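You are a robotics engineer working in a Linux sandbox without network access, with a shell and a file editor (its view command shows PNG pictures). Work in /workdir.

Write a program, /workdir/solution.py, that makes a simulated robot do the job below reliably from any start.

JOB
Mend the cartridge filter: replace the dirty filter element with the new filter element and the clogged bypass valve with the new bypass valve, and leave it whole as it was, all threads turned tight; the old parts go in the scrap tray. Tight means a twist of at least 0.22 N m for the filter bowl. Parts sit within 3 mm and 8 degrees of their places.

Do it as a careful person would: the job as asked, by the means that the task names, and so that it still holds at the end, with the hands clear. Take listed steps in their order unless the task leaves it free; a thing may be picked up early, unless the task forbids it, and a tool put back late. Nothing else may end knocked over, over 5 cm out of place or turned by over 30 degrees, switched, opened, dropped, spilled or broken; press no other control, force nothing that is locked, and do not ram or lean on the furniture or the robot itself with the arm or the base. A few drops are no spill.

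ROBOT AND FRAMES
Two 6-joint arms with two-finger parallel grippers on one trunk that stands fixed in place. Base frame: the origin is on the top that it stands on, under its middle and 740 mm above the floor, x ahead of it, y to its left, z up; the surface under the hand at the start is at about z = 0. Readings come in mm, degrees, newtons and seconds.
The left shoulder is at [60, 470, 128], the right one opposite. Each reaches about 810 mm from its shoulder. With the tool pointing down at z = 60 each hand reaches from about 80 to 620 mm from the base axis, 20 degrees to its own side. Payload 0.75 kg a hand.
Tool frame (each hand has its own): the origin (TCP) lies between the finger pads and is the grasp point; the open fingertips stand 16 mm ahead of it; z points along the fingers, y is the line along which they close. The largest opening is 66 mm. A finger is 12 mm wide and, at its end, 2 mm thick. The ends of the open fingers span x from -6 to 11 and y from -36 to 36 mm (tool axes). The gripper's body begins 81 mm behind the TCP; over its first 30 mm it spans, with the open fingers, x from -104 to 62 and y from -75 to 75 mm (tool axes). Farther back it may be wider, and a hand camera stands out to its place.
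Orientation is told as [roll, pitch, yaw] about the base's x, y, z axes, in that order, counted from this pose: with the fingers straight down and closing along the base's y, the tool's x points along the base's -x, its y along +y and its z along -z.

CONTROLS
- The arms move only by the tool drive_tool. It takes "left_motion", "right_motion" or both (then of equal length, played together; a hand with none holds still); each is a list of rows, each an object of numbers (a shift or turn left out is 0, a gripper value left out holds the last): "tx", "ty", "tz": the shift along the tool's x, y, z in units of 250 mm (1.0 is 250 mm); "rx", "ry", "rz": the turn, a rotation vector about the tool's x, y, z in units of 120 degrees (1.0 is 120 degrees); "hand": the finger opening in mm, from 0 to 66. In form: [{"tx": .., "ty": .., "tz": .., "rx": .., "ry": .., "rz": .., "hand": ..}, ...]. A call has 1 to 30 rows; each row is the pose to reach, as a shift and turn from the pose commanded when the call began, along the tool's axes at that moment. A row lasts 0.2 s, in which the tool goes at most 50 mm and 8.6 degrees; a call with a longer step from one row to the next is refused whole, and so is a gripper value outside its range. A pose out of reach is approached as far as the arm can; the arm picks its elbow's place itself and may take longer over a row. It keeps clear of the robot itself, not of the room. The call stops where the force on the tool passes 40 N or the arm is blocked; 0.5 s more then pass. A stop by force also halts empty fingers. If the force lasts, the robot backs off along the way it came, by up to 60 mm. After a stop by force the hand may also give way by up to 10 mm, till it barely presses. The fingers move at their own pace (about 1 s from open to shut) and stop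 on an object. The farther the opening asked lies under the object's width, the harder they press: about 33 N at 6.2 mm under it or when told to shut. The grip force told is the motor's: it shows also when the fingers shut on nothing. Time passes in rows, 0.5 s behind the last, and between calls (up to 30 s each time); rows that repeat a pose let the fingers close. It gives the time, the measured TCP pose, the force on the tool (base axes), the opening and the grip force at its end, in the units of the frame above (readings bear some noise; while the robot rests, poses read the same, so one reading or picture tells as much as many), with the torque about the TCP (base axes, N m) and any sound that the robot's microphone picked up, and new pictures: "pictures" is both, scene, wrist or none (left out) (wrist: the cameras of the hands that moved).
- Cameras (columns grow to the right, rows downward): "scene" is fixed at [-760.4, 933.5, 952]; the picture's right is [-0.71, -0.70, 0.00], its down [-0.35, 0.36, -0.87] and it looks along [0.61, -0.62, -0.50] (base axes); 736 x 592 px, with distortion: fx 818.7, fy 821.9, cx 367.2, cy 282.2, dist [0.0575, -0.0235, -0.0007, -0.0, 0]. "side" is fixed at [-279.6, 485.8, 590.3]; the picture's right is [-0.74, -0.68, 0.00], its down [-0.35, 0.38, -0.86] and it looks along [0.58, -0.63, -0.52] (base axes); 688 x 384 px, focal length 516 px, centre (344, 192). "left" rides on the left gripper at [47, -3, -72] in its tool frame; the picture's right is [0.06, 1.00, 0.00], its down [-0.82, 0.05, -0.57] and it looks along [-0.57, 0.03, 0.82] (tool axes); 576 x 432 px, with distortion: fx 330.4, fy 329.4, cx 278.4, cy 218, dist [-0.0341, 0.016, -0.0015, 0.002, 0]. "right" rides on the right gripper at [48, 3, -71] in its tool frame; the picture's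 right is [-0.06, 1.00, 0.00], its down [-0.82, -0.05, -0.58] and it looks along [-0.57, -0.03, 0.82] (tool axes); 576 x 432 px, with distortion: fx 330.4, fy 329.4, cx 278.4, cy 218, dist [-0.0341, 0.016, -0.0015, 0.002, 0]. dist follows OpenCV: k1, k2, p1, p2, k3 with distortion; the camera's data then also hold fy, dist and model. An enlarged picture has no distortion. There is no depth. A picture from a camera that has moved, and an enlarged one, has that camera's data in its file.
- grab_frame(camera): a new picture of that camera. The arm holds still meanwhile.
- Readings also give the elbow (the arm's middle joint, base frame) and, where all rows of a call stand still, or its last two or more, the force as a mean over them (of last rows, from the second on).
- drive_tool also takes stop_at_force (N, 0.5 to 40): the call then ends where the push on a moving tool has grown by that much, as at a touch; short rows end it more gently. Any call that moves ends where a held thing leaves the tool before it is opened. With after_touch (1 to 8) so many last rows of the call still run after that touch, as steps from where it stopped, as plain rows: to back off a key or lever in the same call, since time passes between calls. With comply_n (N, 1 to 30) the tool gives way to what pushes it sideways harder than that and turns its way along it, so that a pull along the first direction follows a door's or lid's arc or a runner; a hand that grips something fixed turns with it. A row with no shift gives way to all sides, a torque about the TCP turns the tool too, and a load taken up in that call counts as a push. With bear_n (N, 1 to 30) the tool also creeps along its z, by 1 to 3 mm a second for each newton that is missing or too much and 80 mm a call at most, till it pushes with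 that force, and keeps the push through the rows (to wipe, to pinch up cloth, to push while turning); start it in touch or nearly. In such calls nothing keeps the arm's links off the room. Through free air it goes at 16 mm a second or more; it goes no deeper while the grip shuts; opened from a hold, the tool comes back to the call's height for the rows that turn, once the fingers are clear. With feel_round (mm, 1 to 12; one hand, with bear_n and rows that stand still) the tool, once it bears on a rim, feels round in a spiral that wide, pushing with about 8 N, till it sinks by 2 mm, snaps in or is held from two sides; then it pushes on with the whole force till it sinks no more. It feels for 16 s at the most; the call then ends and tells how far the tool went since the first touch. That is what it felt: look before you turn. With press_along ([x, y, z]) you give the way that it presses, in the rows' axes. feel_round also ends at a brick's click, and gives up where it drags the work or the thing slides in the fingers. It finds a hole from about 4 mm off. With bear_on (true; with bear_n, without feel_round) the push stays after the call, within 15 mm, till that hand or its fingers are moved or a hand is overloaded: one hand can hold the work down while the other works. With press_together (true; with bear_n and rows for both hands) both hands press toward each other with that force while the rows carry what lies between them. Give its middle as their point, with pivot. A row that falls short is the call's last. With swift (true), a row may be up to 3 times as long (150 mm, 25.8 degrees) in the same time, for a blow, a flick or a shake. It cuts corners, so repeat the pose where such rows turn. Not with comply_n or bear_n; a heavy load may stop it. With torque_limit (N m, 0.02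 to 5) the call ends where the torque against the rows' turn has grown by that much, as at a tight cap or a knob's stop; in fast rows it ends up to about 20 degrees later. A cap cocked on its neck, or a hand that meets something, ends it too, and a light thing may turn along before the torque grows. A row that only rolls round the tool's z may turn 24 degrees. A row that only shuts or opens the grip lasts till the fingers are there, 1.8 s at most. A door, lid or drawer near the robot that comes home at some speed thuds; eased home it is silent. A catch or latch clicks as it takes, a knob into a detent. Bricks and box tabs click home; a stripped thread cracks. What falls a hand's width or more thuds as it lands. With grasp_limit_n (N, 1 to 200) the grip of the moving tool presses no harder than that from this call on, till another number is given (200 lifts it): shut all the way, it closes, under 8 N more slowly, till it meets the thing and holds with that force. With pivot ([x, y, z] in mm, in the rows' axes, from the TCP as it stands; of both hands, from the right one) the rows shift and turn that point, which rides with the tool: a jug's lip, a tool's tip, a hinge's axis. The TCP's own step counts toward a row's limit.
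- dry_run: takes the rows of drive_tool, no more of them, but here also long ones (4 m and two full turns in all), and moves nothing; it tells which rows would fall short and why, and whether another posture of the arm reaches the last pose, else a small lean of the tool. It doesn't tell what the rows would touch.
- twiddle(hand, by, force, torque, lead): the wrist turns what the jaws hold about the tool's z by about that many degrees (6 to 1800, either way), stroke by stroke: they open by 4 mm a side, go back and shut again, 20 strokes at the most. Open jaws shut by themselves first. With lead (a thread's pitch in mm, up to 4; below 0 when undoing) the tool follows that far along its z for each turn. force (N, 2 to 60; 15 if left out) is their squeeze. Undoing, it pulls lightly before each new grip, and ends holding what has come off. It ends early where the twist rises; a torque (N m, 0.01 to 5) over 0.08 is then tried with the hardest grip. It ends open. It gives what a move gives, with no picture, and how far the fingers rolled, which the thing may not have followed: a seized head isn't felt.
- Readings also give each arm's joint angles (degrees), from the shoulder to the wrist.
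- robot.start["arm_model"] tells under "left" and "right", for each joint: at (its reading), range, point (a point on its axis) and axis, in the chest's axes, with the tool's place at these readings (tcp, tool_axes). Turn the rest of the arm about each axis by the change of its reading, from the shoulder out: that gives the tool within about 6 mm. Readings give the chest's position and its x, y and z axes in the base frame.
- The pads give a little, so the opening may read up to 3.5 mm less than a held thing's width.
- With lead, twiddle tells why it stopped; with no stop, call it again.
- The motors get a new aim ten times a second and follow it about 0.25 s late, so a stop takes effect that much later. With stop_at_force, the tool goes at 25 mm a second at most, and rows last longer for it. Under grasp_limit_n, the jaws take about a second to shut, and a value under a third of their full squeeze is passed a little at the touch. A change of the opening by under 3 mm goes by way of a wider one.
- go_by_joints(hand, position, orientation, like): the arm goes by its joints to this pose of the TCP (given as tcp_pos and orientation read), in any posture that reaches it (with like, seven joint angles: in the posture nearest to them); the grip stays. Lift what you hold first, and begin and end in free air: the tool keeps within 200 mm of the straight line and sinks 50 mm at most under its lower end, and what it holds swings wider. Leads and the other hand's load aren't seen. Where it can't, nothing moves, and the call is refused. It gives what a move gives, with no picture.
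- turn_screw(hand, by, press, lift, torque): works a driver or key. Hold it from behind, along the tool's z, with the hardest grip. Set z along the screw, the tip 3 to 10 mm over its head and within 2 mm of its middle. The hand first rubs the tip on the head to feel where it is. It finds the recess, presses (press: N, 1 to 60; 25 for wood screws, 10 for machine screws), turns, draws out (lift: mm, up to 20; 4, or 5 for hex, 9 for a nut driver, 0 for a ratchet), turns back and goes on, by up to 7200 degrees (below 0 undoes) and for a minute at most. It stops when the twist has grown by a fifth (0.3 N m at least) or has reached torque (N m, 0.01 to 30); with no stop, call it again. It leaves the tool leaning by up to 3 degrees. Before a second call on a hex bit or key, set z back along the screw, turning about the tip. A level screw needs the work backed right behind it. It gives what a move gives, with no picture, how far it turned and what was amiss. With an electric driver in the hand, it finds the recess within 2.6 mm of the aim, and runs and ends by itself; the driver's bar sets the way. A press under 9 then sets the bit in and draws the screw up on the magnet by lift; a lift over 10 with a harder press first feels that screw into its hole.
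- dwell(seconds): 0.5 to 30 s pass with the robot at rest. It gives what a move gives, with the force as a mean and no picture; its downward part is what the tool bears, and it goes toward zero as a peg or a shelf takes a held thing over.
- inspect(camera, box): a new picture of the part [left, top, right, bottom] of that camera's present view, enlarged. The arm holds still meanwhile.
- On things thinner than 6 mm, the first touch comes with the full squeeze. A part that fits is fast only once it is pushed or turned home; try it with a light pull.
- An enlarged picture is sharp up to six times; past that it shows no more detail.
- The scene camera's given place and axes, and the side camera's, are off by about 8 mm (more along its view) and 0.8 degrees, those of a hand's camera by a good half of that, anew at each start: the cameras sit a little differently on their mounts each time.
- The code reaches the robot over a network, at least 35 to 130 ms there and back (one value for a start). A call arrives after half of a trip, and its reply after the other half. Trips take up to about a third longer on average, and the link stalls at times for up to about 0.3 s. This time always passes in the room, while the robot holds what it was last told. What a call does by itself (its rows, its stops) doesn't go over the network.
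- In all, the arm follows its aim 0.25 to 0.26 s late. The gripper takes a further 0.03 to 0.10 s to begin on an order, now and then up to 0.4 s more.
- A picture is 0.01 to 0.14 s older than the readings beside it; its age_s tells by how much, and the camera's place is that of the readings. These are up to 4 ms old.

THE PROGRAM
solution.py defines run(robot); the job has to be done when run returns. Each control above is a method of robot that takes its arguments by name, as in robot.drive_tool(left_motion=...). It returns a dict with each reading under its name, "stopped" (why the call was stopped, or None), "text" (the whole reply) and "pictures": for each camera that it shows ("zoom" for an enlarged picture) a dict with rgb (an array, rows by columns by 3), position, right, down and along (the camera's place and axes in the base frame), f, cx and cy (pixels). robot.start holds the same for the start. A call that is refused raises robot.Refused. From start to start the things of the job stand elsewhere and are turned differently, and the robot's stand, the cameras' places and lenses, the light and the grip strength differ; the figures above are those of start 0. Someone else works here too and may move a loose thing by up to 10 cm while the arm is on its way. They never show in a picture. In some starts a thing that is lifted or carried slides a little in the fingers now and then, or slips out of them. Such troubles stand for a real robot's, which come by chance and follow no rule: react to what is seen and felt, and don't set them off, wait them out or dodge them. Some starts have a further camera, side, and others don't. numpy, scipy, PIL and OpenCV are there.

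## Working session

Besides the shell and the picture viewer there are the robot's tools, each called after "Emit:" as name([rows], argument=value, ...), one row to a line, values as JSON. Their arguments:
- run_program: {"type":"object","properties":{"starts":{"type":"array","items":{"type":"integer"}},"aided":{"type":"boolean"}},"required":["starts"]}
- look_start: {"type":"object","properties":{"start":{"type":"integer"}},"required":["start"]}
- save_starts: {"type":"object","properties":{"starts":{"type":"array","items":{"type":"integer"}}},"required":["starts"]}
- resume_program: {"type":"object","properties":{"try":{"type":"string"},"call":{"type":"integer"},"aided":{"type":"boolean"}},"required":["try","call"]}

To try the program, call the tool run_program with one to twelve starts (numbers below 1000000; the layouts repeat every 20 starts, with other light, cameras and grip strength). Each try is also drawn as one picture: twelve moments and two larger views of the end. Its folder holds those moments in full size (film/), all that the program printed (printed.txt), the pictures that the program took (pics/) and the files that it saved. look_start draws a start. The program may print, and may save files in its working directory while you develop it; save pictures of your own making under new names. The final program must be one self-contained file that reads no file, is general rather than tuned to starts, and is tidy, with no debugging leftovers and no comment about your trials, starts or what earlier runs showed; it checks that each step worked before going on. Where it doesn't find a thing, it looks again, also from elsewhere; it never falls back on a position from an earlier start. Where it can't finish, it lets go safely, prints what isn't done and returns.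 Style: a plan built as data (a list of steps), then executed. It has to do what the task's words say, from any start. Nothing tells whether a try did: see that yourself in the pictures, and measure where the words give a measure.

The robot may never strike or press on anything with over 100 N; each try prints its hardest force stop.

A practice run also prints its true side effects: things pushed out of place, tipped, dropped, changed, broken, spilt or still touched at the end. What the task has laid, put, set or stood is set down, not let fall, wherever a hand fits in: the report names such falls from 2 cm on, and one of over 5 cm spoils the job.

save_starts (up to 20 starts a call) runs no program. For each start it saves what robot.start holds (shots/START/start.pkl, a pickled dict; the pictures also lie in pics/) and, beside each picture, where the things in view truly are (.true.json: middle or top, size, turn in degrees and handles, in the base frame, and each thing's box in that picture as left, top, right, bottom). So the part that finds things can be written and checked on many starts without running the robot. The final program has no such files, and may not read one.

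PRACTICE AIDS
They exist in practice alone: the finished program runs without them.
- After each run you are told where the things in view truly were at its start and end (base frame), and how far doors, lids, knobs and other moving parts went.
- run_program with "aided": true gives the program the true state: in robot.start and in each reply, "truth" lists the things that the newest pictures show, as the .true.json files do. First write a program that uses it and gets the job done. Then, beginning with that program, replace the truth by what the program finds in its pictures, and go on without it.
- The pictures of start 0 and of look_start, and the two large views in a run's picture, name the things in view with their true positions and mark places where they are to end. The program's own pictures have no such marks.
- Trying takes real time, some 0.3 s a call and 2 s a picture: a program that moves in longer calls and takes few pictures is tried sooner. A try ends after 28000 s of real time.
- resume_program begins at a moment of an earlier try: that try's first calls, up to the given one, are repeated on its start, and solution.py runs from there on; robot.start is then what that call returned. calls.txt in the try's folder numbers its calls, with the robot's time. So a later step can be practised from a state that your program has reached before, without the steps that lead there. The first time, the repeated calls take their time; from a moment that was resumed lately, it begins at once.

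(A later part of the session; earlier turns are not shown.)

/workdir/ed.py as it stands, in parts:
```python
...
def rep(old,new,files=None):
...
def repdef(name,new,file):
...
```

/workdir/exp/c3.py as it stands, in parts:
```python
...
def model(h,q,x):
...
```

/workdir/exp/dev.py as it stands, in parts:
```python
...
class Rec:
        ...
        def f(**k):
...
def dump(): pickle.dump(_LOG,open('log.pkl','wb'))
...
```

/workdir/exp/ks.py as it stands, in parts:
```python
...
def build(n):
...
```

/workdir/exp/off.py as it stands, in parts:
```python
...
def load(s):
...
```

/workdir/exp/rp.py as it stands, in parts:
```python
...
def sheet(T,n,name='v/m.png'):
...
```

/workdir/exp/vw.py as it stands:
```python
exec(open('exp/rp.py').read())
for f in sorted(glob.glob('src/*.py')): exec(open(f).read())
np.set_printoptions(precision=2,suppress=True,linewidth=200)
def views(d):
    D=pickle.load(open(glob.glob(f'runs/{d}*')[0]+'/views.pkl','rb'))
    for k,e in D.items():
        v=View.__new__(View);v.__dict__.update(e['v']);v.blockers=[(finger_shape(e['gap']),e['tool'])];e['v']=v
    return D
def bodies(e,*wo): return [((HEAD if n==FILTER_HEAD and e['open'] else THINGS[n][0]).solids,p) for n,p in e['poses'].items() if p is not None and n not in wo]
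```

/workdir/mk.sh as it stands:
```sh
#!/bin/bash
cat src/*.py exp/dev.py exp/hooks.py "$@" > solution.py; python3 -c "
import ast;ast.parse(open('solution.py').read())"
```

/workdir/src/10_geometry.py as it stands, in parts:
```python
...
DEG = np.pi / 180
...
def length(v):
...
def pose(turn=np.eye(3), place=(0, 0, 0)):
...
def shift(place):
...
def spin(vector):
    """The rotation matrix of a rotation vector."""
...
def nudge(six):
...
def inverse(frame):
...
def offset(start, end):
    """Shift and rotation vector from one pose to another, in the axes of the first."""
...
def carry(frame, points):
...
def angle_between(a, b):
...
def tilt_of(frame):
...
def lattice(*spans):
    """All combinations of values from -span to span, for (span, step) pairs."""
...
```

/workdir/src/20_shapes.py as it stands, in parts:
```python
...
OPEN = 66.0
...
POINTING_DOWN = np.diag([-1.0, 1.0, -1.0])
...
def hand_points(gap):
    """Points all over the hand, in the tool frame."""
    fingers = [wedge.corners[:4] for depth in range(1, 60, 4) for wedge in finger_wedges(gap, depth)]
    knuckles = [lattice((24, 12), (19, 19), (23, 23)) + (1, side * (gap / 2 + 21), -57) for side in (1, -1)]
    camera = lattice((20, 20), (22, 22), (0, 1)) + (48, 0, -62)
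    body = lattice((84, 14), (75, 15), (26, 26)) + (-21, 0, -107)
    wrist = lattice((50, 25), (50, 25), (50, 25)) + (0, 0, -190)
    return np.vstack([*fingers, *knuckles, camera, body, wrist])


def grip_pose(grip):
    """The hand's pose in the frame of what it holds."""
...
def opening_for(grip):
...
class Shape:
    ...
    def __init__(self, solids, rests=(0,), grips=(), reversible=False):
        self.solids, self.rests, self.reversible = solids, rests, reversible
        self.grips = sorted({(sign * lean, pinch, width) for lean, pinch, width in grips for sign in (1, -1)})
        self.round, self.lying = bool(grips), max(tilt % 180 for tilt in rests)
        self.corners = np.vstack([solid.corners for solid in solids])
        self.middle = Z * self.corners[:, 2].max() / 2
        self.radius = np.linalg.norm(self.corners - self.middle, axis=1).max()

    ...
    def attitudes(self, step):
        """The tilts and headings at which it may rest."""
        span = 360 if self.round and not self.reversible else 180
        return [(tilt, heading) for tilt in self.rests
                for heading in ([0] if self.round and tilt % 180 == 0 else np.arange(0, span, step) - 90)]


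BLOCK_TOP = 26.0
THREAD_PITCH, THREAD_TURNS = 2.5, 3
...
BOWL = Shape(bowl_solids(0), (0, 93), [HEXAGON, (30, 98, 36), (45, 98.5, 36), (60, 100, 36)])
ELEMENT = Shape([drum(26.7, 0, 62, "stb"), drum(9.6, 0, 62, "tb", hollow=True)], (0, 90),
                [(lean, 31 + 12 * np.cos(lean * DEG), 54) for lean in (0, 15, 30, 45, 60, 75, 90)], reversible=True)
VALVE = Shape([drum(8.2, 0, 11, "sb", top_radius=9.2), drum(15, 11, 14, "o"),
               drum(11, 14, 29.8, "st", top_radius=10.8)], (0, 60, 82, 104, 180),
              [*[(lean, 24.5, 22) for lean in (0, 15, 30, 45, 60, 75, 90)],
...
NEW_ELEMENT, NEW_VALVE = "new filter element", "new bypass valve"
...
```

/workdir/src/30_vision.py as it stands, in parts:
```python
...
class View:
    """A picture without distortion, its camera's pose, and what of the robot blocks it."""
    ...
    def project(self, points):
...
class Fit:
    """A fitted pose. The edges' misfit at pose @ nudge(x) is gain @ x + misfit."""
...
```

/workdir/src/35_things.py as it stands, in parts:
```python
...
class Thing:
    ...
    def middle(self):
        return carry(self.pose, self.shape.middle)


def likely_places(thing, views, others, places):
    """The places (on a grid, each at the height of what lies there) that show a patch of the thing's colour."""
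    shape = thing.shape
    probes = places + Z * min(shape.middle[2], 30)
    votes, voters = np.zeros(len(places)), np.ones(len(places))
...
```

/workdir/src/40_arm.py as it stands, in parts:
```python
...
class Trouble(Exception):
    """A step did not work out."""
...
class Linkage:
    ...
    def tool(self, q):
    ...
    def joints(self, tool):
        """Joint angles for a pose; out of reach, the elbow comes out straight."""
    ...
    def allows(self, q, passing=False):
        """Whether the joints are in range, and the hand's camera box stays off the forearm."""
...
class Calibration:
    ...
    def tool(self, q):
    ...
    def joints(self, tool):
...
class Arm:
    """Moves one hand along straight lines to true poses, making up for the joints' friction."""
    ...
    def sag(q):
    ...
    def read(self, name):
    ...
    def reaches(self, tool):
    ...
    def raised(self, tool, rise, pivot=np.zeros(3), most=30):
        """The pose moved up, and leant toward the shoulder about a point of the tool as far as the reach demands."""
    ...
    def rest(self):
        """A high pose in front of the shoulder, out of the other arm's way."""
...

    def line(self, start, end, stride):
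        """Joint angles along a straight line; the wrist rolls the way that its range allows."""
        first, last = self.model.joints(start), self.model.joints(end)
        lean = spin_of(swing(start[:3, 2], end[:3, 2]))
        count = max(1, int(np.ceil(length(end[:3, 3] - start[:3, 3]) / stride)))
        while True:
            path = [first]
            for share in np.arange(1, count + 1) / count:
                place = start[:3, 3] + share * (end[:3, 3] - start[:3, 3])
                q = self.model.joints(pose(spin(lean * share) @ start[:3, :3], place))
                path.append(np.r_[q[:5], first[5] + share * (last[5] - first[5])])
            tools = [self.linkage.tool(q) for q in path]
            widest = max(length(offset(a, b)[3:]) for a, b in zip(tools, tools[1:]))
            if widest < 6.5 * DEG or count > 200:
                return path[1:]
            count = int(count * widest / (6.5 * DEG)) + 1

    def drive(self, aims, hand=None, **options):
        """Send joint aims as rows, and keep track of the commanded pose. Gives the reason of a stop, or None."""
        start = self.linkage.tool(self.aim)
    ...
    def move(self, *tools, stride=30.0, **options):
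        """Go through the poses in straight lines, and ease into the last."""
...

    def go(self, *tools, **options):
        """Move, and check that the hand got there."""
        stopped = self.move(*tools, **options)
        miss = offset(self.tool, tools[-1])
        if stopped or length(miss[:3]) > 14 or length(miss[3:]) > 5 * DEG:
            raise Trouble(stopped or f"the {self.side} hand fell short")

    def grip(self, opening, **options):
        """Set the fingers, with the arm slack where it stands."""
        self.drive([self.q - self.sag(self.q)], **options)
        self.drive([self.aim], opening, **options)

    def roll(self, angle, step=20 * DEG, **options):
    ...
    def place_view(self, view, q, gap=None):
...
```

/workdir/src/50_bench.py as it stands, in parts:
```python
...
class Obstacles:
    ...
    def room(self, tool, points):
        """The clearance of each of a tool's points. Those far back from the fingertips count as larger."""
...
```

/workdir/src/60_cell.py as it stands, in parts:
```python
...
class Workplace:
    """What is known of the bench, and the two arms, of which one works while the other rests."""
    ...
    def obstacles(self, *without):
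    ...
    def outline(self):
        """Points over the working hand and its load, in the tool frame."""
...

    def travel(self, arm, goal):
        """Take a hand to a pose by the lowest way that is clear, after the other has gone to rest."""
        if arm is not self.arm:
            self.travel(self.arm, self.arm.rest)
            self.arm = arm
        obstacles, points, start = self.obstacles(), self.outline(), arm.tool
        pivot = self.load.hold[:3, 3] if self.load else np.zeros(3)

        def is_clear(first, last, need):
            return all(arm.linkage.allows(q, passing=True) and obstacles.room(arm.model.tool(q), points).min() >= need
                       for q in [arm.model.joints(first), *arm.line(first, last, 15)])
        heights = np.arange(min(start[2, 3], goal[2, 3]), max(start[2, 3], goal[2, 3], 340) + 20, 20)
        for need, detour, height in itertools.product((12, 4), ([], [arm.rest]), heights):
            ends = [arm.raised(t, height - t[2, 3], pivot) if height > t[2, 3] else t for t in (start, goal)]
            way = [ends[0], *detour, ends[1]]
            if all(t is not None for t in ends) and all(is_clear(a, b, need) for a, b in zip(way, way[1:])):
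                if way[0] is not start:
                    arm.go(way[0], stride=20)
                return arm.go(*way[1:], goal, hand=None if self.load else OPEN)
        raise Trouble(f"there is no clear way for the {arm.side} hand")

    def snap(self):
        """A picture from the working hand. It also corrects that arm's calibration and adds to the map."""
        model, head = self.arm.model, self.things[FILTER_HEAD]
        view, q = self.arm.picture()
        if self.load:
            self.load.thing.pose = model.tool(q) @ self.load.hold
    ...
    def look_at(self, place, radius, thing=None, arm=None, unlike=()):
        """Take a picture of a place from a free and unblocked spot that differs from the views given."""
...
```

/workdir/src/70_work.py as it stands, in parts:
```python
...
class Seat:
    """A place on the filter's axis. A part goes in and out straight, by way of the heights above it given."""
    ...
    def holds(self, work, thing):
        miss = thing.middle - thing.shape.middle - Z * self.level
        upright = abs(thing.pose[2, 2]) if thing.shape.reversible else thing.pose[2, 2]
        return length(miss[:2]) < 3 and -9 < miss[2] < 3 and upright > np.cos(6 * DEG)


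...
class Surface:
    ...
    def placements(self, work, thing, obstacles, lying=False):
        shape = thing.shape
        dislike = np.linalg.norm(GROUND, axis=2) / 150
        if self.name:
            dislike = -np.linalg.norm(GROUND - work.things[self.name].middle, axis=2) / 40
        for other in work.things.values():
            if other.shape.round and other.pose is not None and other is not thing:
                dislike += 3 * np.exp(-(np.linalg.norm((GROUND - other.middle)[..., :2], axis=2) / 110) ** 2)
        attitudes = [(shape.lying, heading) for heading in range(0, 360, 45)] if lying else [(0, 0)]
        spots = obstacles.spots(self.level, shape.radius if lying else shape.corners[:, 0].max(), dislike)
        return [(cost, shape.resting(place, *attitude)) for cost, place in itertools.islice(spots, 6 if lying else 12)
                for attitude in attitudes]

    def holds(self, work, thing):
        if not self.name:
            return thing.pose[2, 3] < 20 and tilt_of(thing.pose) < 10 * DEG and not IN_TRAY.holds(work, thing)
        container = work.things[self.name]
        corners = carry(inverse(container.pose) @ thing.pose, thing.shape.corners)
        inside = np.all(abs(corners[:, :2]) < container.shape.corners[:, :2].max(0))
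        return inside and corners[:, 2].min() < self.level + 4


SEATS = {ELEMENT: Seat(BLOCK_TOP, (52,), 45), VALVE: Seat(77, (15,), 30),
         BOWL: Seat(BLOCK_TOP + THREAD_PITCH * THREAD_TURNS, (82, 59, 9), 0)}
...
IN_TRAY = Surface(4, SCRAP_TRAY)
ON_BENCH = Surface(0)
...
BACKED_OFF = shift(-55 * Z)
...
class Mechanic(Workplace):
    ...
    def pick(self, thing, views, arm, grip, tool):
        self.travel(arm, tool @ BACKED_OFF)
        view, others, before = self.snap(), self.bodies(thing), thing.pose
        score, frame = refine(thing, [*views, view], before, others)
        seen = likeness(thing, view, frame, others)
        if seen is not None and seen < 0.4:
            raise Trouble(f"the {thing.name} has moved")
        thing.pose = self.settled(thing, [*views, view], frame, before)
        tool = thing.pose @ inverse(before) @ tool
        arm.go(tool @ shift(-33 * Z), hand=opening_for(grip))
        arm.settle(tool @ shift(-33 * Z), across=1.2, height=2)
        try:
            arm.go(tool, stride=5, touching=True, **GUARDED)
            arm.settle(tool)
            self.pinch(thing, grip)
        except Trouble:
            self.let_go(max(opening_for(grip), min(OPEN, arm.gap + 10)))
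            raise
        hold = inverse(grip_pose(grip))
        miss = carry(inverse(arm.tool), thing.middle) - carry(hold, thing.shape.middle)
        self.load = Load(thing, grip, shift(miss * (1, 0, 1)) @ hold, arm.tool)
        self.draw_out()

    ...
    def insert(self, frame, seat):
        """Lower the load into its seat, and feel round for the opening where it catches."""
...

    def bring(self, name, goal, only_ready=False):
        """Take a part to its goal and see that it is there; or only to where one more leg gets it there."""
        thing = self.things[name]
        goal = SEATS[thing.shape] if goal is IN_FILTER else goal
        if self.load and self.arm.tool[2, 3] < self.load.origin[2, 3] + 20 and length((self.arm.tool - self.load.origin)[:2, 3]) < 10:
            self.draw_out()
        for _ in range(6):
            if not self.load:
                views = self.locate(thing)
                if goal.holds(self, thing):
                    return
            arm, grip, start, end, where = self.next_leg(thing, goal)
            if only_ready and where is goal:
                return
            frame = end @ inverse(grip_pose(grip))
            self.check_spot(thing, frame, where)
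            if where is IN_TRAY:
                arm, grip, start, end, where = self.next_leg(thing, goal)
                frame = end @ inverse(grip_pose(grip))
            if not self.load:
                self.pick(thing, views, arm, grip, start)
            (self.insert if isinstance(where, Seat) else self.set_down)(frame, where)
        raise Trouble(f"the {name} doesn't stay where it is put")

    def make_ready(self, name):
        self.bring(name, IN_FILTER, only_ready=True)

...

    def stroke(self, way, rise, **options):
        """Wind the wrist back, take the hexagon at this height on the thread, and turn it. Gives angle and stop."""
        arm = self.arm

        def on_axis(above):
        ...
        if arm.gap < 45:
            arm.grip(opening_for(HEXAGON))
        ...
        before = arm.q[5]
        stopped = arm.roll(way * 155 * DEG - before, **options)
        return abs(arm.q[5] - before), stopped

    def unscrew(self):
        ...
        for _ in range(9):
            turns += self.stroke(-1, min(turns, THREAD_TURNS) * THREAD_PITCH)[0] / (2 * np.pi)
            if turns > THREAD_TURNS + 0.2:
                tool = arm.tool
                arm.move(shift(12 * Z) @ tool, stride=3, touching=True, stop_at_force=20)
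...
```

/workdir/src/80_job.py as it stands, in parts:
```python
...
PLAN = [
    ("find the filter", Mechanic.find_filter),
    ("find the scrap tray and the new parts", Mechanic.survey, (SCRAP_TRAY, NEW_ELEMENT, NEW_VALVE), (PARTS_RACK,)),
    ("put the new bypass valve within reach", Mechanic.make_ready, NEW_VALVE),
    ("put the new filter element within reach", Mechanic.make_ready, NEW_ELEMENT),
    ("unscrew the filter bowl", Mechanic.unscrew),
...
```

```bash
cd /workdir && cat > /tmp/a.py <<'EOF'
exec(open('exp/ks.py').read())
m=build(4);th=m.things[NEW_ELEMENT];ob=m.obstacles(th);shape=ELEMENT;frame=th.pose
a=m.arms[1];print(a.linkage.upper,a.linkage.fore,a.linkage.hand,m.arm.link.robot.start['arm_model']['right']['range'])
level = pose(spin(Z * np.arctan2(frame[1, 2], frame[0, 2])) @ spin(Y * tilt_of(frame)), carry(frame, shape.middle))
for g in shape.grips:
  for fl in (0,1):
    for k in range(12):
        t=level@pose(spin(Y*np.pi*fl))@pose(spin(Z*k*30*DEG),-shape.middle)@grip_pose(g);P=hand_points(66)
        if angle_between(t[:3,2],-Z)<35*DEG:
            r=ob.room(t,P);print(g[0],fl,k,t[:3,2]*57,r.min(),P[r.argmin()],a.model.joints(t)/DEG,a.model.joints(t@BACKED_OFF)/DEG,[a.reaches(x) for x in (t,t@BACKED_OFF,shift(50*Z)@t)])
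EOF
python3 /tmp/a.py | sed 's/  */ /g;s/\.//g;s/True/T/g;s/False/F/g' | cut -c1-200
```

```text
3059162957411716 2999179387765927 19971622367749694 [[-1750, 1750], [-1040, 700], [00, 00], [20, 1780], [-1750, 1750], [-1050, 1260], [-1750, 1750]]
-90 0 0 [ 0 0 -57] -120 [-105 -75 -81] [51 53 51 5 74 31] [51 51 45 5 83 31] [T, T, T]
-90 0 1 [ -9 27 -49] -120 [-105 -75 -133] [41 46 71 39 55 3] [38 40 71 37 61 4] [T, T, T]
-90 0 11 [ 10 -27 -49] -120 [ 63 45 -107] [ 60 79 7 -19 112 34] [ 62 78 -0 -20 120 33] [F, F, F]
-90 1 5 [ -9 27 -49] -120 [ 35 75 -81] [ 41 46 71 39 55 -177] [ 38 40 71 37 61 -176] [F, F, F]
-90 1 6 [ 0 0 -57] -30 [-91 -75 -81] [ 51 53 52 5 74 -149] [ 51 50 46 5 83 -149] [F, F, F]
-90 1 7 [ 10 -27 -49] -120 [-105 -75 -133] [ 60 77 11 -19 110 -145] [ 62 78 -0 -20 120 -147] [F, F, F]
-75 0 0 [-14 -5 -55] -120 [-105 -75 -133] [ 48 69 23 12 100 29] [ 47 76 -0 13 116 30] [F, F, F]
-75 0 1 [-23 21 -48] -120 [-23 -73 -80] [39 57 51 39 78 6] [36 55 45 38 86 7] [T, T, T]
-75 0 11 [ -4 -31 -48] -120 [-105 -75 -107] [ 56 83 -0 -11 125 34] [ 57 80 -0 -11 129 34] [F, F, F]
-75 1 5 [ 5 31 -48] -120 [ 63 75 -81] [ 44 38 86 42 32 -179] [ 42 29 90 39 37 -178] [F, F, F]
-75 1 6 [ 14 5 -55] -30 [-77 -75 -81] [ 55 44 69 -6 54 -139] [ 56 38 69 -6 60 -140] [T, T, F]
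-75 1 7 [ 23 -21 -48] -120 [ -91 -75 -107] [ 63 60 45 -27 85 -135] [ 66 60 36 -27 94 -137] [T, T, T]
-60 0 0 [-27 -10 -50] -120 [-23 -73 -80] [ 46 83 -0 21 122 31] [ 45 79 -0 21 126 31] [F, F, F]
-60 1 6 [ 27 10 -49] -30 [-63 -75 -81] [ 59 39 83 -27 37 -119] [ 62 31 86 -25 43 -120] [T, T, T]
60 0 6 [-27 -10 -50] -120 [ 25 73 -80] [ 46 83 -0 21 122 -148] [ 45 79 -0 21 126 -148] [F, F, F]
60 1 0 [ 27 10 -49] -30 [ 21 75 -107] [ 59 39 83 -27 38 61] [ 61 31 85 -25 43 60] [T, T, T]
75 0 5 [ -4 -31 -48] -120 [-105 -75 -107] [ 56 83 -0 -11 125 -146] [ 57 80 -0 -11 129 -146] [F, F, F]
75 0 6 [-14 -5 -55] -120 [ 63 60 -81] [ 48 68 25 12 99 -151] [ 48 76 -0 13 116 -149] [F, F, F]
75 0 7 [-23 21 -48] -120 [ 13 73 -80] [ 39 57 52 39 78 -174] [ 36 55 46 38 86 -173] [F, F, F]
75 1 0 [ 14 5 -55] -30 [ 63 75 -81] [55 44 69 -6 54 40] [56 38 68 -6 60 40] [T, T, T]
75 1 1 [ 23 -21 -48] -120 [ 21 60 -133] [ 63 60 45 -27 85 45] [ 66 60 35 -27 94 43] [T, T, T]
75 1 11 [ 5 31 -48] -120 [-105 -75 -133] [44 38 86 42 32 1] [42 30 90 39 37 3] [T, T, T]
90 0 5 [ 10 -27 -49] -120 [-105 -75 -133] [ 60 77 11 -19 110 -145] [ 62 78 -0 -20 120 -147] [F, F, F]
90 0 6 [ 0 0 -57] -30 [-91 -75 -81] [ 51 53 52 5 74 -149] [ 51 50 46 5 83 -149] [F, F, F]
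90 0 7 [ -9 27 -49] -120 [ 35 75 -81] [ 41 46 71 39 55 -177] [ 38 40 71 37 61 -176] [F, F, F]
90 1 0 [ 0 0 -57] -120 [-105 -75 -81] [51 53 51 5 74 31] [51 51 45 5 83 31] [T, T, T]
90 1 1 [ 10 -27 -49] -120 [ 63 45 -107] [ 60 79 7 -19 112 34] [ 62 78 -0 -20 120 33] [F, F, F]
90 1 11 [ -9 27 -49] -120 [-105 -75 -133] [41 46 71 39 55 3] [38 40 71 37 61 4] [T, T, T]
```

```bash
cd /workdir && cat > exp/e20.py <<'EOF'
def run(robot):
    m=Mechanic(robot);L,R=m.arms;out=[]
    R.go(pose(spin(Z*np.pi/2)@spin(Y*-35*DEG)@spin(Z*np.pi)@POINTING_DOWN,(300,-200,400))) if 0 else None
    for yaw in (-40,5,50,-85,-130):
        L.go(pose(spin(Z*yaw*DEG)@POINTING_DOWN,(230,200,280)))
        for cam in ('scene',):
            v=View(robot.start['pictures'][cam]);c=v.project(carry(L.tool,(0,0,-110)));h=v.f*150/length(v.eye-L.tool[:3,3])
            p=robot.inspect(camera=cam,box=[int(c[0]-h),int(max(0,c[1]-h)),int(c[0]+h),int(c[1]+h)])['pictures']['zoom'];out.append((p,L.tool))
    pickle.dump(out,open('hand.pkl','wb'))
EOF
./mk.sh exp/e20.py
```

```text
(no output)
```

Emit:
run_program(starts=[0], aided=true)

```text
start 0: the program ran to its end; ended at 17 s after 10 calls; force stops 0; side effects: none; picture: runs/018_start0/film.png
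truly, at the start (base frame, mm): new filter element middle [409.0, 33.0, 31.0], turned 11.0 degrees; new bypass valve middle [205.0, -206.0, 15.0], turned 15.0 degrees; filter bowl middle [315.0, 38.0, 78.0], turned -90.0 degrees; scrap tray top [325.0, 183.0, 4.0], turned -90.0 degrees; tall wing nut middle [254.0, 316.0, 62.0], turned -90.0 degrees; scrap tray middle [325.0, 183.0, 15.0], turned -90.0 degrees; pushrod middle [326.0, 311.0, 39.0], turned -90.0 degrees; pushrod middle [326.0, 351.0, 39.0], turned -90.0 degrees; oil filler cap middle [254.0, 371.0, 30.0], turned -90.0 degrees; long-shafted drive gear middle [322.0, -271.0, 39.0], turned -90.0 degrees; pushrod middle [326.0, 391.0, 39.0], turned -90.0 degrees; bronze bush middle [258.0, -271.0, 15.0], turned -90.0 degrees; tall wing nut middle [254.0, 426.0, 62.0], turned -90.0 degrees; pushrod middle [326.0, 431.0, 39.0], turned -90.0 degrees; black idler gear middle [322.0, -343.0, 31.0], turned -90.0 degrees; bronze bush middle [258.0, -343.0, 15.0], turned -90.0 degrees
truly, at the end (base frame, mm): new filter element middle [409.0, 33.0, 31.0], turned 11.0 degrees; new bypass valve middle [205.0, -206.0, 15.0], turned 15.0 degrees; filter bowl middle [315.0, 38.0, 78.0], turned -90.0 degrees; scrap tray top [325.0, 183.0, 4.0], turned -90.0 degrees; tall wing nut middle [254.0, 316.0, 62.0], turned -90.0 degrees; pushrod middle [326.0, 311.0, 39.0], turned -90.0 degrees; scrap tray middle [325.0, 183.0, 15.0], turned -90.0 degrees; pushrod middle [326.0, 351.0, 39.0], turned -90.0 degrees; oil filler cap middle [254.0, 371.0, 30.0], turned -90.0 degrees; tall wing nut middle [254.0, 426.0, 62.0], turned -90.0 degrees; pushrod middle [326.0, 391.0, 39.0], turned -90.0 degrees; long-shafted drive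 gear middle [322.0, -271.0, 39.0], turned -90.0 degrees; bronze bush middle [258.0, -271.0, 15.0], turned -90.0 degrees; pushrod middle [326.0, 431.0, 39.0], turned -90.0 degrees; black idler gear middle [322.0, -343.0, 31.0], turned -90.0 degrees; bronze bush middle [258.0, -343.0, 15.0], turned -90.0 degrees
```

```bash
cd /workdir && cat > /tmp/h.py <<'EOF'
exec(open('exp/vw.py').read())
O=pickle.load(open(glob.glob('runs/*/hand.pkl')[0],'rb'));T=[]
for p,t in O:
    v=View(p);k=400/v.size[0];im=cv2.resize((255*(v.rgb/255.)**.6).astype(np.uint8),(400,400))
    for z in (16,-34,-81,-111,-141,-171):
        for a,b,c in (((-104,0,z),(62,0,z),(255,0,0)),((0,-75,z),(0,75,z),(0,255,0))):
            if z in(-81,) or (z==16 and c[1]): cv2.line(im,*[tuple((v.project(carry(t,x))*400/v.size).astype(int).tolist()) for x in(a,b)],c,1)
    T.append(im)
sheet(T,3)
EOF
rm -f v/*; python3 /tmp/h.py
```

```text
(no output)
```

View /workdir/v/m.png

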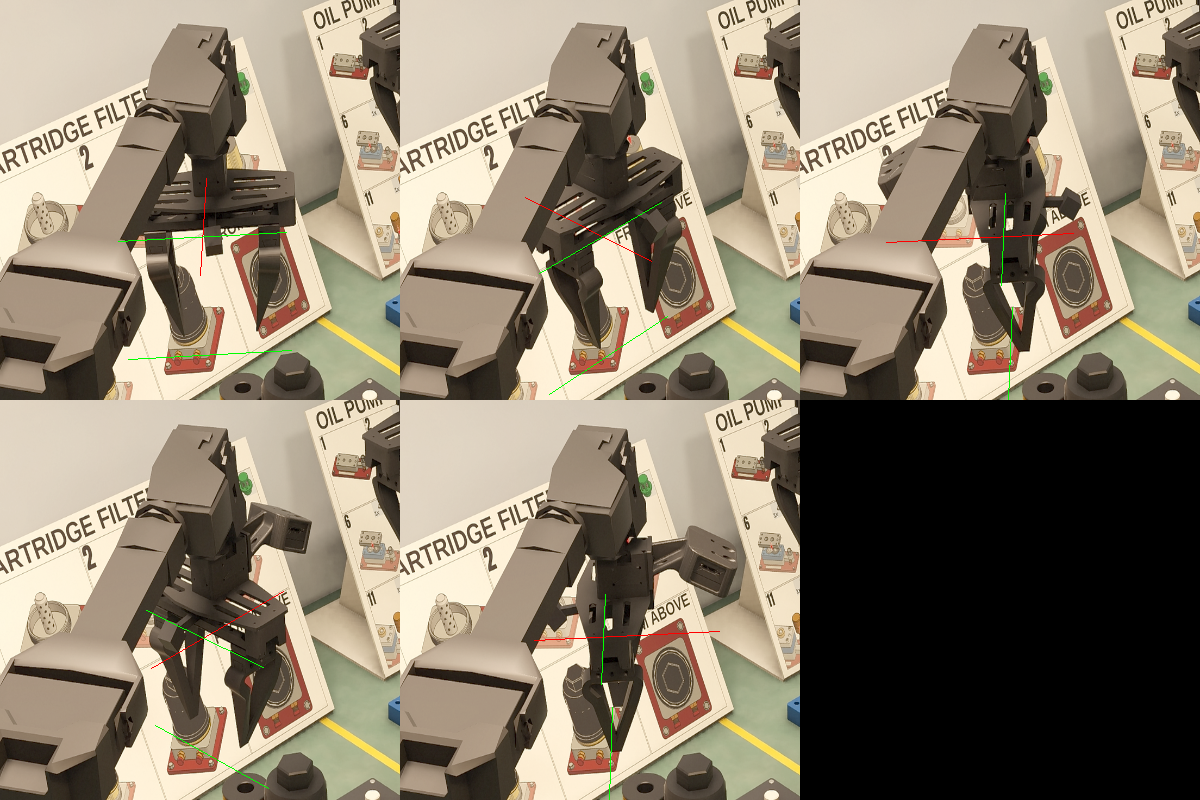

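```bash
cd /workdir && cat > /tmp/e.py <<'EOF'
import sys;sys.path.insert(0,'/workdir')
from ed import *
rep('''    camera = lattice((20, 20), (22, 22), (0, 1)) + (48, 0, -62)
    body = lattice((84, 14), (75, 15), (26, 26)) + (-21, 0, -107)
    wrist = lattice((50, 25), (50, 25), (50, 25)) + (0, 0, -190)
    return np.vstack([*fingers, *knuckles, camera, body, wrist])''','''    camera = lattice((13, 13), (16, 16), (13, 13)) + (50, 0, -80)
    rail = lattice((33, 11), (75, 15), (18, 18)) + (0, 0, -99)
    box = lattice((39, 13), (28, 14), (34, 34)) + (-66, 0, -130)
    wrist = lattice((46, 23), (46, 23), (50, 25)) + (0, 0, -190)
    return np.vstack([*fingers, *knuckles, camera, rail, box, wrist])''')
rep("self.round, self.lying = bool(grips), max(tilt % 180 for tilt in rests)","self.round, self.lying = bool(grips), [tilt for tilt in rests if tilt % 180]")
rep("(0, 60, 82, 104, 180)","(0, 61, 104, 180)")
rep('''        return [(tilt, heading) for tilt in self.rests
''','''        propped = {np.mean(self.lying)} if self.lying else set()
        return [(tilt, heading) for tilt in sorted({*self.rests, *propped})
''')
rep("attitudes = [(shape.lying, heading) for heading in range(0, 360, 45)] if lying else [(0, 0)]","attitudes = [a for a in shape.attitudes(45) if a[0] in shape.lying] if lying else [(0, 0)]")
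repdef('go','''
    def go(self, *tools, **options):
        """Move, and check that the hand got there."""
        for way in (tools, tools[-1:]):
            stopped = self.move(*way, **options)
            miss = offset(self.tool, tools[-1])
            if stopped or length(miss[:3]) > 30:
                break
            if length(miss[:3]) < 12 and length(miss[3:]) < 5 * DEG:
                return
        raise Trouble(stopped or f"the {self.side} hand fell short")
''','40')
rep('''    def stroke(self, way, rise, **options):
        """Wind the wrist back, take the hexagon at this height on the thread, and turn it. Gives angle and stop."""
''','''    def stroke(self, way, rise, until=155 * DEG, **options):
        """Wind the wrist back, take the hexagon at this height on the thread, and turn it. Gives angle and stop."""
''')
rep("way * 155 * DEG - before","way * until - before")
rep('''            turns += self.stroke(-1, min(turns, THREAD_TURNS) * THREAD_PITCH)[0] / (2 * np.pi)
            if turns > THREAD_TURNS + 0.2:
''','''            last = turns > THREAD_TURNS - 0.1
            angle, _ = self.stroke(-1, min(turns, THREAD_TURNS) * THREAD_PITCH, 0 if last else 155 * DEG)
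            turns += angle / (2 * np.pi)
            if last:
''')
EOF
python3 /tmp/e.py; cat >> exp/ks.py <<'EOF'
def idealise(m,verbose=True):
    G=globals();worst={}
    def drive(a,aims,hand=None,**o):
        R=a.link.reading
        if hand is not None: R[f'{a.side}_finger_gap']=max(hand,m.w) if hand==0 else hand
        for q in aims:
            q=q+a.sag(q)
            if not a.linkage.allows(q,True): worst['range '+sys._getframe(4).f_code.co_name]=(q/DEG).round()
        a.aim=aims[-1]
        t=a.linkage.tool(getattr(a,'goal',None) if getattr(a,'goal',None) is not None else aims[-1]+a.sag(aims[-1]));a.goal=None
        R[f'{a.side}_tcp_pos']=t[:3,3];R[f'{a.side}_orientation']=Rotation.from_matrix(t[:3,:3]@POINTING_DOWN).as_euler('xyz',degrees=True)
    Arm.drive=drive
    if not hasattr(Arm,'_f'): Arm._f=Arm.follow;Mechanic._n=Mechanic.next_leg
    def follow(a,path,**o): a.goal=path[-1];return a._f(path,**o)
    Arm.follow=follow
    def snap(s):
        v=copy.copy(s.arm.view);s.arm.place_view(v,s.arm.q);return v
    Workplace.snap=snap;Workplace.settled=lambda s,t,v,f,g:f
    G['refine']=lambda t,v,f,o:(1,f);G['likeness']=lambda *a:1;G['fit_edges']=lambda v,s,f,*a:Fit(f,1)
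    Mechanic.check_hold=lambda s:None
    def spot(s,t,f,w): s.look_at(carry(f,t.shape.middle)*(1,1,0),60)
    Mechanic.check_spot=spot
    def pinch(s,t,g): m.w=g[2]-1.5;s.arm.grip(0)
    Mechanic.pinch=pinch
    def nl(s,t,g):
        t0=time.time();r=s._n(t,g);f=r[3]@inverse(grip_pose(r[1]))
        sl=lambda T:round(angle_between(T[:3,2],-Z)/DEG) if T is not None else '-'
        if verbose or abs(r[1][0])>30 or (r[4] is ON_BENCH and t.shape is not BOWL): print('  ',t.name,r[0].side,r[1][0],'slant',sl(r[2]),sl(r[3]),'to',f[:3,3],'tilt',round(tilt_of(f)/DEG),f'{time.time()-t0:.0f}s')
        return r
    Mechanic.next_leg=nl
    return worst
def play(m,steps,verbose=True):
    w=idealise(m,verbose)
    for words,act,*a in steps:
        try: act(m,*a)
        except Trouble as e:
            import traceback;print('  FAIL',words,e,[f.name for f in traceback.extract_tb(e.__traceback__)]);break
    if w: print('  ',w)
EOF
cat > /tmp/a.py <<'EOF'
exec(open('exp/ks.py').read())
for n in sys.argv[1:]:
    print(n);play(build(n),PLAN[2:11],False)
EOF
export OMP_NUM_THREADS=1; python3 /tmp/a.py 4 1 > /tmp/o1 & python3 /tmp/a.py 11 10; wait; cat /tmp/o1
```

```text
11
   new bypass valve right 105 slant 25 1 to [-152.  -50.   18.] tilt 104 10s
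   new bypass valve right 90 slant 14 29 to [-140.   19.    8.] tilt 61 10s
10
4
   new filter element left 90 slant 30 0 to [-124.   60.   27.] tilt 90 4s
   new filter element left -45 slant 45 45 to [ 0.  0. 26.] tilt 0 0s
   new filter element right 90 slant 0 0 to [-145. -198.   27.] tilt 90 5s
  FAIL fit the new filter element there is no clear way for the right hand ['play', 'bring', 'pick', 'travel']
1
```

```bash
cd /workdir && cat > /tmp/e.py <<'EOF'
import sys;sys.path.insert(0,'/workdir')
from ed import *
repdef('line','''
    def line(self, start, end, stride):
        """Joint angles at even steps along a straight line."""
        step = offset(start, end)
        shares = np.linspace(0, 1, int(length(step[:3]) / stride) + 2)[1:]
        return [self.model.joints(start @ nudge(share * step)) for share in shares]

    def arc(self, first, last):
        """Even steps from one set of joint angles to another, each short enough for a row."""
        count = 1
        while True:
            path = np.linspace(first, last, count + 1)
            tools = [self.linkage.tool(q) for q in path]
            steps = [offset(a, b) for a, b in zip(tools, tools[1:])]
            longest = max(max(length(step[:3]) / 25, length(step[3:]) / (6.5 * DEG)) for step in steps)
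            if longest <= 1:
                return list(path[1:])
            count = int(count * longest) + 1
''','40')
repdef('move','''
    def move(self, *tools, stride=np.inf, **options):
        """Go through the poses and ease into the last: straight, in steps of `stride`, or else by the joints."""
        corners = [self.q] + [q for a, b in zip([self.tool, *tools], tools) for q in self.line(a, b, stride)]
        path = [self.q] + [q for first, last in zip(corners, corners[1:]) for q in self.arc(first, last)]
        ending = [path[-1] + share * (path[-2] - path[-1]) for share in (0.4, 0.1, 0, 0)]
        return self.follow(path[1:-1] + ending, **options)
''','40')
repdef('travel','''
    def travel(self, arm, goal):
        """Take a hand to a pose by the lowest way that is clear, after the other has gone to rest."""
        if arm is not self.arm:
            self.travel(self.arm, self.arm.rest)
            self.arm = arm
        obstacles, points, start = self.obstacles(), self.outline(), arm.tool
        pivot = self.load.hold[:3, 3] if self.load else np.zeros(3)

        def is_clear(first, last, need):
            first, last = arm.model.joints(first), arm.model.joints(last)
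            return all(arm.linkage.allows(q, passing=True) and obstacles.room(arm.model.tool(q), points).min() >= need
                       for q in [first, *arm.arc(first, last)])
        heights = np.arange(min(start[2, 3], goal[2, 3]), max(start[2, 3], goal[2, 3], 340) + 20, 20)
        for need, detour, height in itertools.product((12, 4), ([], [arm.rest]), heights):
            ends = [arm.raised(t, height - t[2, 3], pivot) if height > t[2, 3] else t for t in (start, goal)]
            way = [ends[0], *detour, ends[1]]
            if all(t is not None for t in ends) and all(is_clear(a, b, need) for a, b in zip(way, way[1:])):
                if way[0] is not start:
                    arm.go(way[0], stride=20)
                arm.go(*way[1:], hand=None if self.load else OPEN)
                if way[-1] is not goal:
                    arm.go(goal, stride=20)
                return
        raise Trouble(f"there is no clear way for the {arm.side} hand")
''','60')
rep("arm.go(tool @ shift(-33 * Z), hand=opening_for(grip))","arm.go(tool @ shift(-33 * Z), stride=15, hand=opening_for(grip))")
repdef('make_ready','','70')
rep('''    def bring(self, name, goal, only_ready=False):
        """Take a part to its goal and see that it is there; or only to where one more leg gets it there."""''','''    def bring(self, name, goal):
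        """Take a part to its goal, and see that it is there."""''')
rep('''            if only_ready and where is goal:
                return
''','')
rep('''("put the new bypass valve within reach", Mechanic.make_ready, NEW_VALVE)''','''("have the new bypass valve stand upright", Mechanic.bring, NEW_VALVE, ON_BENCH)''')
rep('''("put the new filter element within reach", Mechanic.make_ready, NEW_ELEMENT)''','''("have the new filter element stand upright", Mechanic.bring, NEW_ELEMENT, ON_BENCH)''')
rep("Seat(BLOCK_TOP, (52,), 45)","Seat(BLOCK_TOP, (52,), 30)")
rep('''        upright = abs(thing.pose[2, 2]) if thing.shape.reversible else thing.pose[2, 2]
        return length(miss[:2]) < 3 and -9 < miss[2] < 3 and upright > np.cos(6 * DEG)''','''        return length(miss[:2]) < 3 and -9 < miss[2] < 3 and thing.tilt < 6 * DEG''')
rep("return thing.pose[2, 3] < 20 and tilt_of(thing.pose) < 10 * DEG and not IN_TRAY.holds(work, thing)","return (thing.middle - thing.shape.middle)[2] < 20 and thing.tilt < 12 * DEG")
rep('''        return carry(self.pose, self.shape.middle)
''','''        return carry(self.pose, self.shape.middle)

    @property
    def tilt(self):
        tilt = tilt_of(self.pose)
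        return min(tilt, np.pi - tilt) if self.shape.reversible else tilt
''')
EOF
python3 /tmp/e.py; export OMP_NUM_THREADS=1; python3 /tmp/a.py 4 1 > /tmp/o1 & python3 /tmp/a.py 11 10; wait; cat /tmp/o1; ./mk.sh
```

```text
11
   new bypass valve right 105 slant 25 1 to [-152.  -50.   18.] tilt 104 14s
   new bypass valve right 90 slant 14 29 to [-140.   19.    8.] tilt 61 14s
   new bypass valve right 30 slant 31 30 to [-146.  -62.    0.] tilt 0 2s
10
4
   new filter element left -90 slant 30 0 to [-168.   16.   27.] tilt 90 6s
   new filter element left -45 slant 45 45 to [-166.   86.    0.] tilt 0 2s
1
```

Emit:
run_program(starts=[21,30,44,71], aided=true)

```text
start 21: the program ran to its end; ended at 749 s after 358 calls; force stops 0; side effects: none; picture: runs/019_start21/film.png
truly, at the start (base frame, mm): new filter element middle [373.0, 94.0, 31.0], turned -133.0 degrees; new bypass valve middle [162.0, 92.0, 15.0], turned 138.0 degrees; filter bowl middle [265.0, 138.0, 78.0], turned -90.0 degrees; scrap tray top [275.0, 282.0, 4.0], turned -90.0 degrees; cover screw middle [270.0, -560.0, 24.0], turned -90.0 degrees; knurled relief cap middle [390.0, -457.0, 19.0], turned -90.0 degrees; tall wing nut middle [204.0, 415.0, 62.0], turned -90.0 degrees; cover screw middle [270.0, -598.0, 24.0], turned -90.0 degrees; dowel pin middle [210.0, -560.0, 25.0], turned -90.0 degrees; pushrod middle [276.0, 410.0, 39.0], turned -90.0 degrees; dowel pin middle [210.0, -598.0, 25.0], turned -90.0 degrees; cover screw middle [270.0, -636.0, 24.0], turned -90.0 degrees; scrap tray middle [275.0, 282.0, 15.0], turned -90.0 degrees; pushrod middle [276.0, 450.0, 39.0], turned -90.0 degrees; green cross screwdriver middle [385.0, -613.0, 15.0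], turned -90.0 degrees; pump cover middle [390.0, -348.0, 6.0], turned -90.0 degrees
truly, at the end (base frame, mm): new filter element middle [265.0, 137.0, 57.0], turned 153.0 degrees; new bypass valve middle [265.0, 137.0, 92.0], turned 86.0 degrees; filter bowl middle [265.0, 138.0, 78.0], turned -176.0 degrees; dirty filter element middle [237.0, 281.0, 35.0], turned -20.0 degrees; clogged bypass valve middle [324.0, 293.0, 19.0], turned -5.0 degrees; tall wing nut middle [204.0, 415.0, 62.0], turned -90.0 degrees; tall wing nut middle [204.0, 525.0, 62.0], turned -90.0 degrees; pushrod middle [276.0, 450.0, 39.0], turned -90.0 degrees; pushrod middle [276.0, 410.0, 39.0], turned -90.0 degrees; pushrod middle [276.0, 490.0, 39.0], turned -90.0 degrees; oil filler cap middle [204.0, 471.0, 30.0], turned -90.0 degrees; pushrod middle [276.0, 530.0, 39.0], turned -90.0 degrees; cover screw middle [270.0, -560.0, 24.0], turned -90.0 degrees; knurled relief cap middle [390.0, -457.0, 19.0], turned -90.0 degrees; dowel pin middle [210.0, -560.0, 25.0], turned -90.0 degrees; cover screw middle [270.0, -598.0, 24.0], turned -90.0 degrees

start 30: the program ran to its end; ended at 896 s after 407 calls; force stops 0; side effects: none; picture: runs/019_start30/film.png
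truly, at the start (base frame, mm): new filter element middle [269.0, -216.0, 31.0], turned -11.0 degrees; new bypass valve middle [174.0, -108.0, 15.0], turned -49.0 degrees; filter bowl middle [315.0, -12.0, 78.0], turned -90.0 degrees; scrap tray top [325.0, 132.0, 4.0], turned -90.0 degrees; tall wing nut middle [254.0, 265.0, 62.0], turned -90.0 degrees; long-shafted drive gear middle [322.0, -321.0, 39.0], turned -90.0 degrees; scrap tray middle [325.0, 132.0, 15.0], turned -90.0 degrees; bronze bush middle [258.0, -321.0, 15.0], turned -90.0 degrees; pushrod middle [326.0, 260.0, 39.0], turned -90.0 degrees; black idler gear middle [322.0, -393.0, 31.0], turned -90.0 degrees; bronze bush middle [258.0, -393.0, 15.0], turned -90.0 degrees; pushrod middle [326.0, 300.0, 39.0], turned -90.0 degrees; oil filler cap middle [254.0, 321.0, 30.0], turned -90.0 degrees; gear housing middle [440.0, -352.0, 9.0], turned -90.0 degrees; pushrod middle [326.0, 340.0, 39.0], turned -90.0 degrees; tall wing nut middle [254.0, 375.0, 62.0], turned -90.0 degrees
truly, at the end (base frame, mm): new filter element middle [315.0, -12.0, 57.0], turned 4.0 degrees; new bypass valve middle [315.0, -12.0, 92.0], turned -69.0 degrees; filter bowl middle [315.0, -12.0, 78.0], turned 125.0 degrees; dirty filter element middle [290.0, 130.0, 35.0], turned -83.0 degrees; clogged bypass valve middle [375.0, 141.0, 19.0], turned 1.0 degrees; scrap tray top [325.0, 132.0, 4.0], turned -90.0 degrees; tall wing nut middle [254.0, 375.0, 62.0], turned -90.0 degrees; pushrod middle [326.0, 380.0, 39.0], turned -90.0 degrees; pushrod middle [326.0, 340.0, 39.0], turned -90.0 degrees; tall wing nut middle [254.0, 265.0, 62.0], turned -90.0 degrees; bronze bush middle [258.0, -393.0, 15.0], turned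 -90.0 degrees; black idler gear middle [322.0, -393.0, 31.0], turned -90.0 degrees; oil filler cap middle [254.0, 321.0, 30.0], turned -90.0 degrees; pushrod middle [326.0, 300.0, 39.0], turned -90.0 degrees; long-shafted drive gear middle [322.0, -321.0, 39.0], turned -90.0 degrees; bronze bush middle [258.0, -321.0, 15.0], turned -90.0 degrees

start 44: the program ran to its end; ended at 1049 s after 442 calls; force stops 0; side effects: none; picture: runs/019_start44/film.png
truly, at the start (base frame, mm): new filter element middle [390.0, -39.0, 26.0], turned 110.0 degrees; new bypass valve middle [356.0, -138.0, 15.0], turned -166.0 degrees; filter bowl middle [265.0, 38.0, 78.0], turned -90.0 degrees; scrap tray top [275.0, 183.0, 4.0], turned -90.0 degrees; tall wing nut middle [204.0, 316.0, 62.0], turned -90.0 degrees; scrap tray middle [275.0, 183.0, 15.0], turned -90.0 degrees; pushrod middle [276.0, 311.0, 39.0], turned -90.0 degrees; long-shafted drive gear middle [272.0, -271.0, 39.0], turned -90.0 degrees; pushrod middle [276.0, 351.0, 39.0], turned -90.0 degrees; cartridge filter leaflet middle [537.0, 4.0, 133.0], turned -99.0 degrees; pushrod middle [276.0, 391.0, 39.0], turned -90.0 degrees; gear housing middle [390.0, -302.0, 9.0], turned -90.0 degrees; oil filler cap middle [204.0, 371.0, 30.0], turned -90.0 degrees; tall wing nut middle [204.0, 426.0, 62.0], turned -90.0 degrees; black idler gear middle [272.0, -343.0, 31.0], turned -90.0 degrees; pushrod middle [276.0, 431.0, 39.0], turned -90.0 degrees
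truly, at the end (base frame, mm): new filter element middle [265.0, 38.0, 57.0], turned 74.0 degrees; new bypass valve middle [265.0, 38.0, 92.0], turned -85.0 degrees; filter bowl middle [265.0, 38.0, 78.0], turned -174.0 degrees; dirty filter element middle [239.0, 179.0, 35.0], turned -102.0 degrees; clogged bypass valve middle [324.0, 191.0, 19.0], turned -36.0 degrees; scrap tray top [275.0, 183.0, 4.0], turned -90.0 degrees; tall wing nut middle [204.0, 426.0, 62.0], turned -90.0 degrees; pushrod middle [276.0, 431.0, 39.0], turned -90.0 degrees; pushrod middle [276.0, 391.0, 39.0], turned -90.0 degrees; tall wing nut middle [204.0, 316.0, 62.0], turned -90.0 degrees; pushrod middle [276.0, 351.0, 39.0], turned -90.0 degrees; oil filler cap middle [204.0, 371.0, 30.0], turned -90.0 degrees; black idler gear middle [272.0, -343.0, 31.0], turned -90.0 degrees; pushrod middle [276.0, 311.0, 39.0], turned -90.0 degrees; clear rocker cover middle [400.0, 418.0, 43.0], turned -90.0 degrees; bronze bush middle [208.0, -343.0, 15.0], turned -90.0 degrees

start 71: the program ran to its end; ended at 1009 s after 457 calls; force stops 0; side effects: none; picture: runs/019_start71/film.png
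truly, at the start (base frame, mm): new filter element middle [402.0, -122.0, 34.0], turned -98.0 degrees; new bypass valve middle [306.0, -125.0, 15.0], turned 138.0 degrees; filter bowl middle [315.0, -62.0, 78.0], turned -90.0 degrees; scrap tray top [325.0, 82.0, 4.0], turned -90.0 degrees; tall wing nut middle [254.0, 215.0, 62.0], turned -90.0 degrees; pushrod middle [326.0, 210.0, 39.0], turned -90.0 degrees; scrap tray middle [325.0, 82.0, 15.0], turned -90.0 degrees; long-shafted drive gear middle [322.0, -371.0, 39.0], turned -90.0 degrees; pushrod middle [326.0, 250.0, 39.0], turned -90.0 degrees; bronze bush middle [258.0, -371.0, 15.0], turned -90.0 degrees; oil filler cap middle [254.0, 271.0, 30.0], turned -90.0 degrees; tall wing nut middle [254.0, 325.0, 62.0], turned -90.0 degrees; pushrod middle [326.0, 290.0, 39.0], turned -90.0 degrees; black idler gear middle [322.0, -443.0, 31.0], turned -90.0 degrees; gear housing middle [440.0, -402.0, 9.0], turned -90.0 degrees; bronze bush middle [258.0, -443.0, 15.0], turned -90.0 degrees
truly, at the end (base frame, mm): new filter element middle [315.0, -62.0, 57.0], turned -134.0 degrees; new bypass valve middle [315.0, -62.0, 92.0], turned 53.0 degrees; filter bowl middle [315.0, -62.0, 78.0], turned 177.0 degrees; dirty filter element middle [291.0, 80.0, 35.0], turned -67.0 degrees; clogged bypass valve middle [374.0, 91.0, 19.0], turned -66.0 degrees; scrap tray top [325.0, 82.0, 4.0], turned -90.0 degrees; tall wing nut middle [254.0, 325.0, 62.0], turned -90.0 degrees; black idler gear middle [322.0, -443.0, 31.0], turned -90.0 degrees; long-shafted drive gear middle [322.0, -371.0, 39.0], turned -90.0 degrees; bronze bush middle [258.0, -443.0, 15.0], turned -90.0 degrees; bronze bush middle [258.0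, -371.0, 15.0], turned -90.0 degrees; pushrod middle [326.0, 330.0, 39.0], turned -90.0 degrees; blue breather middle [403.0, 494.0, 16.0], turned -90.0 degrees; pushrod middle [326.0, 290.0, 39.0], turned -90.0 degrees; oil filler cap middle [254.0, 271.0, 30.0], turned -90.0 degrees; gear housing middle [440.0, -402.0, 9.0], turned -90.0 degrees
```

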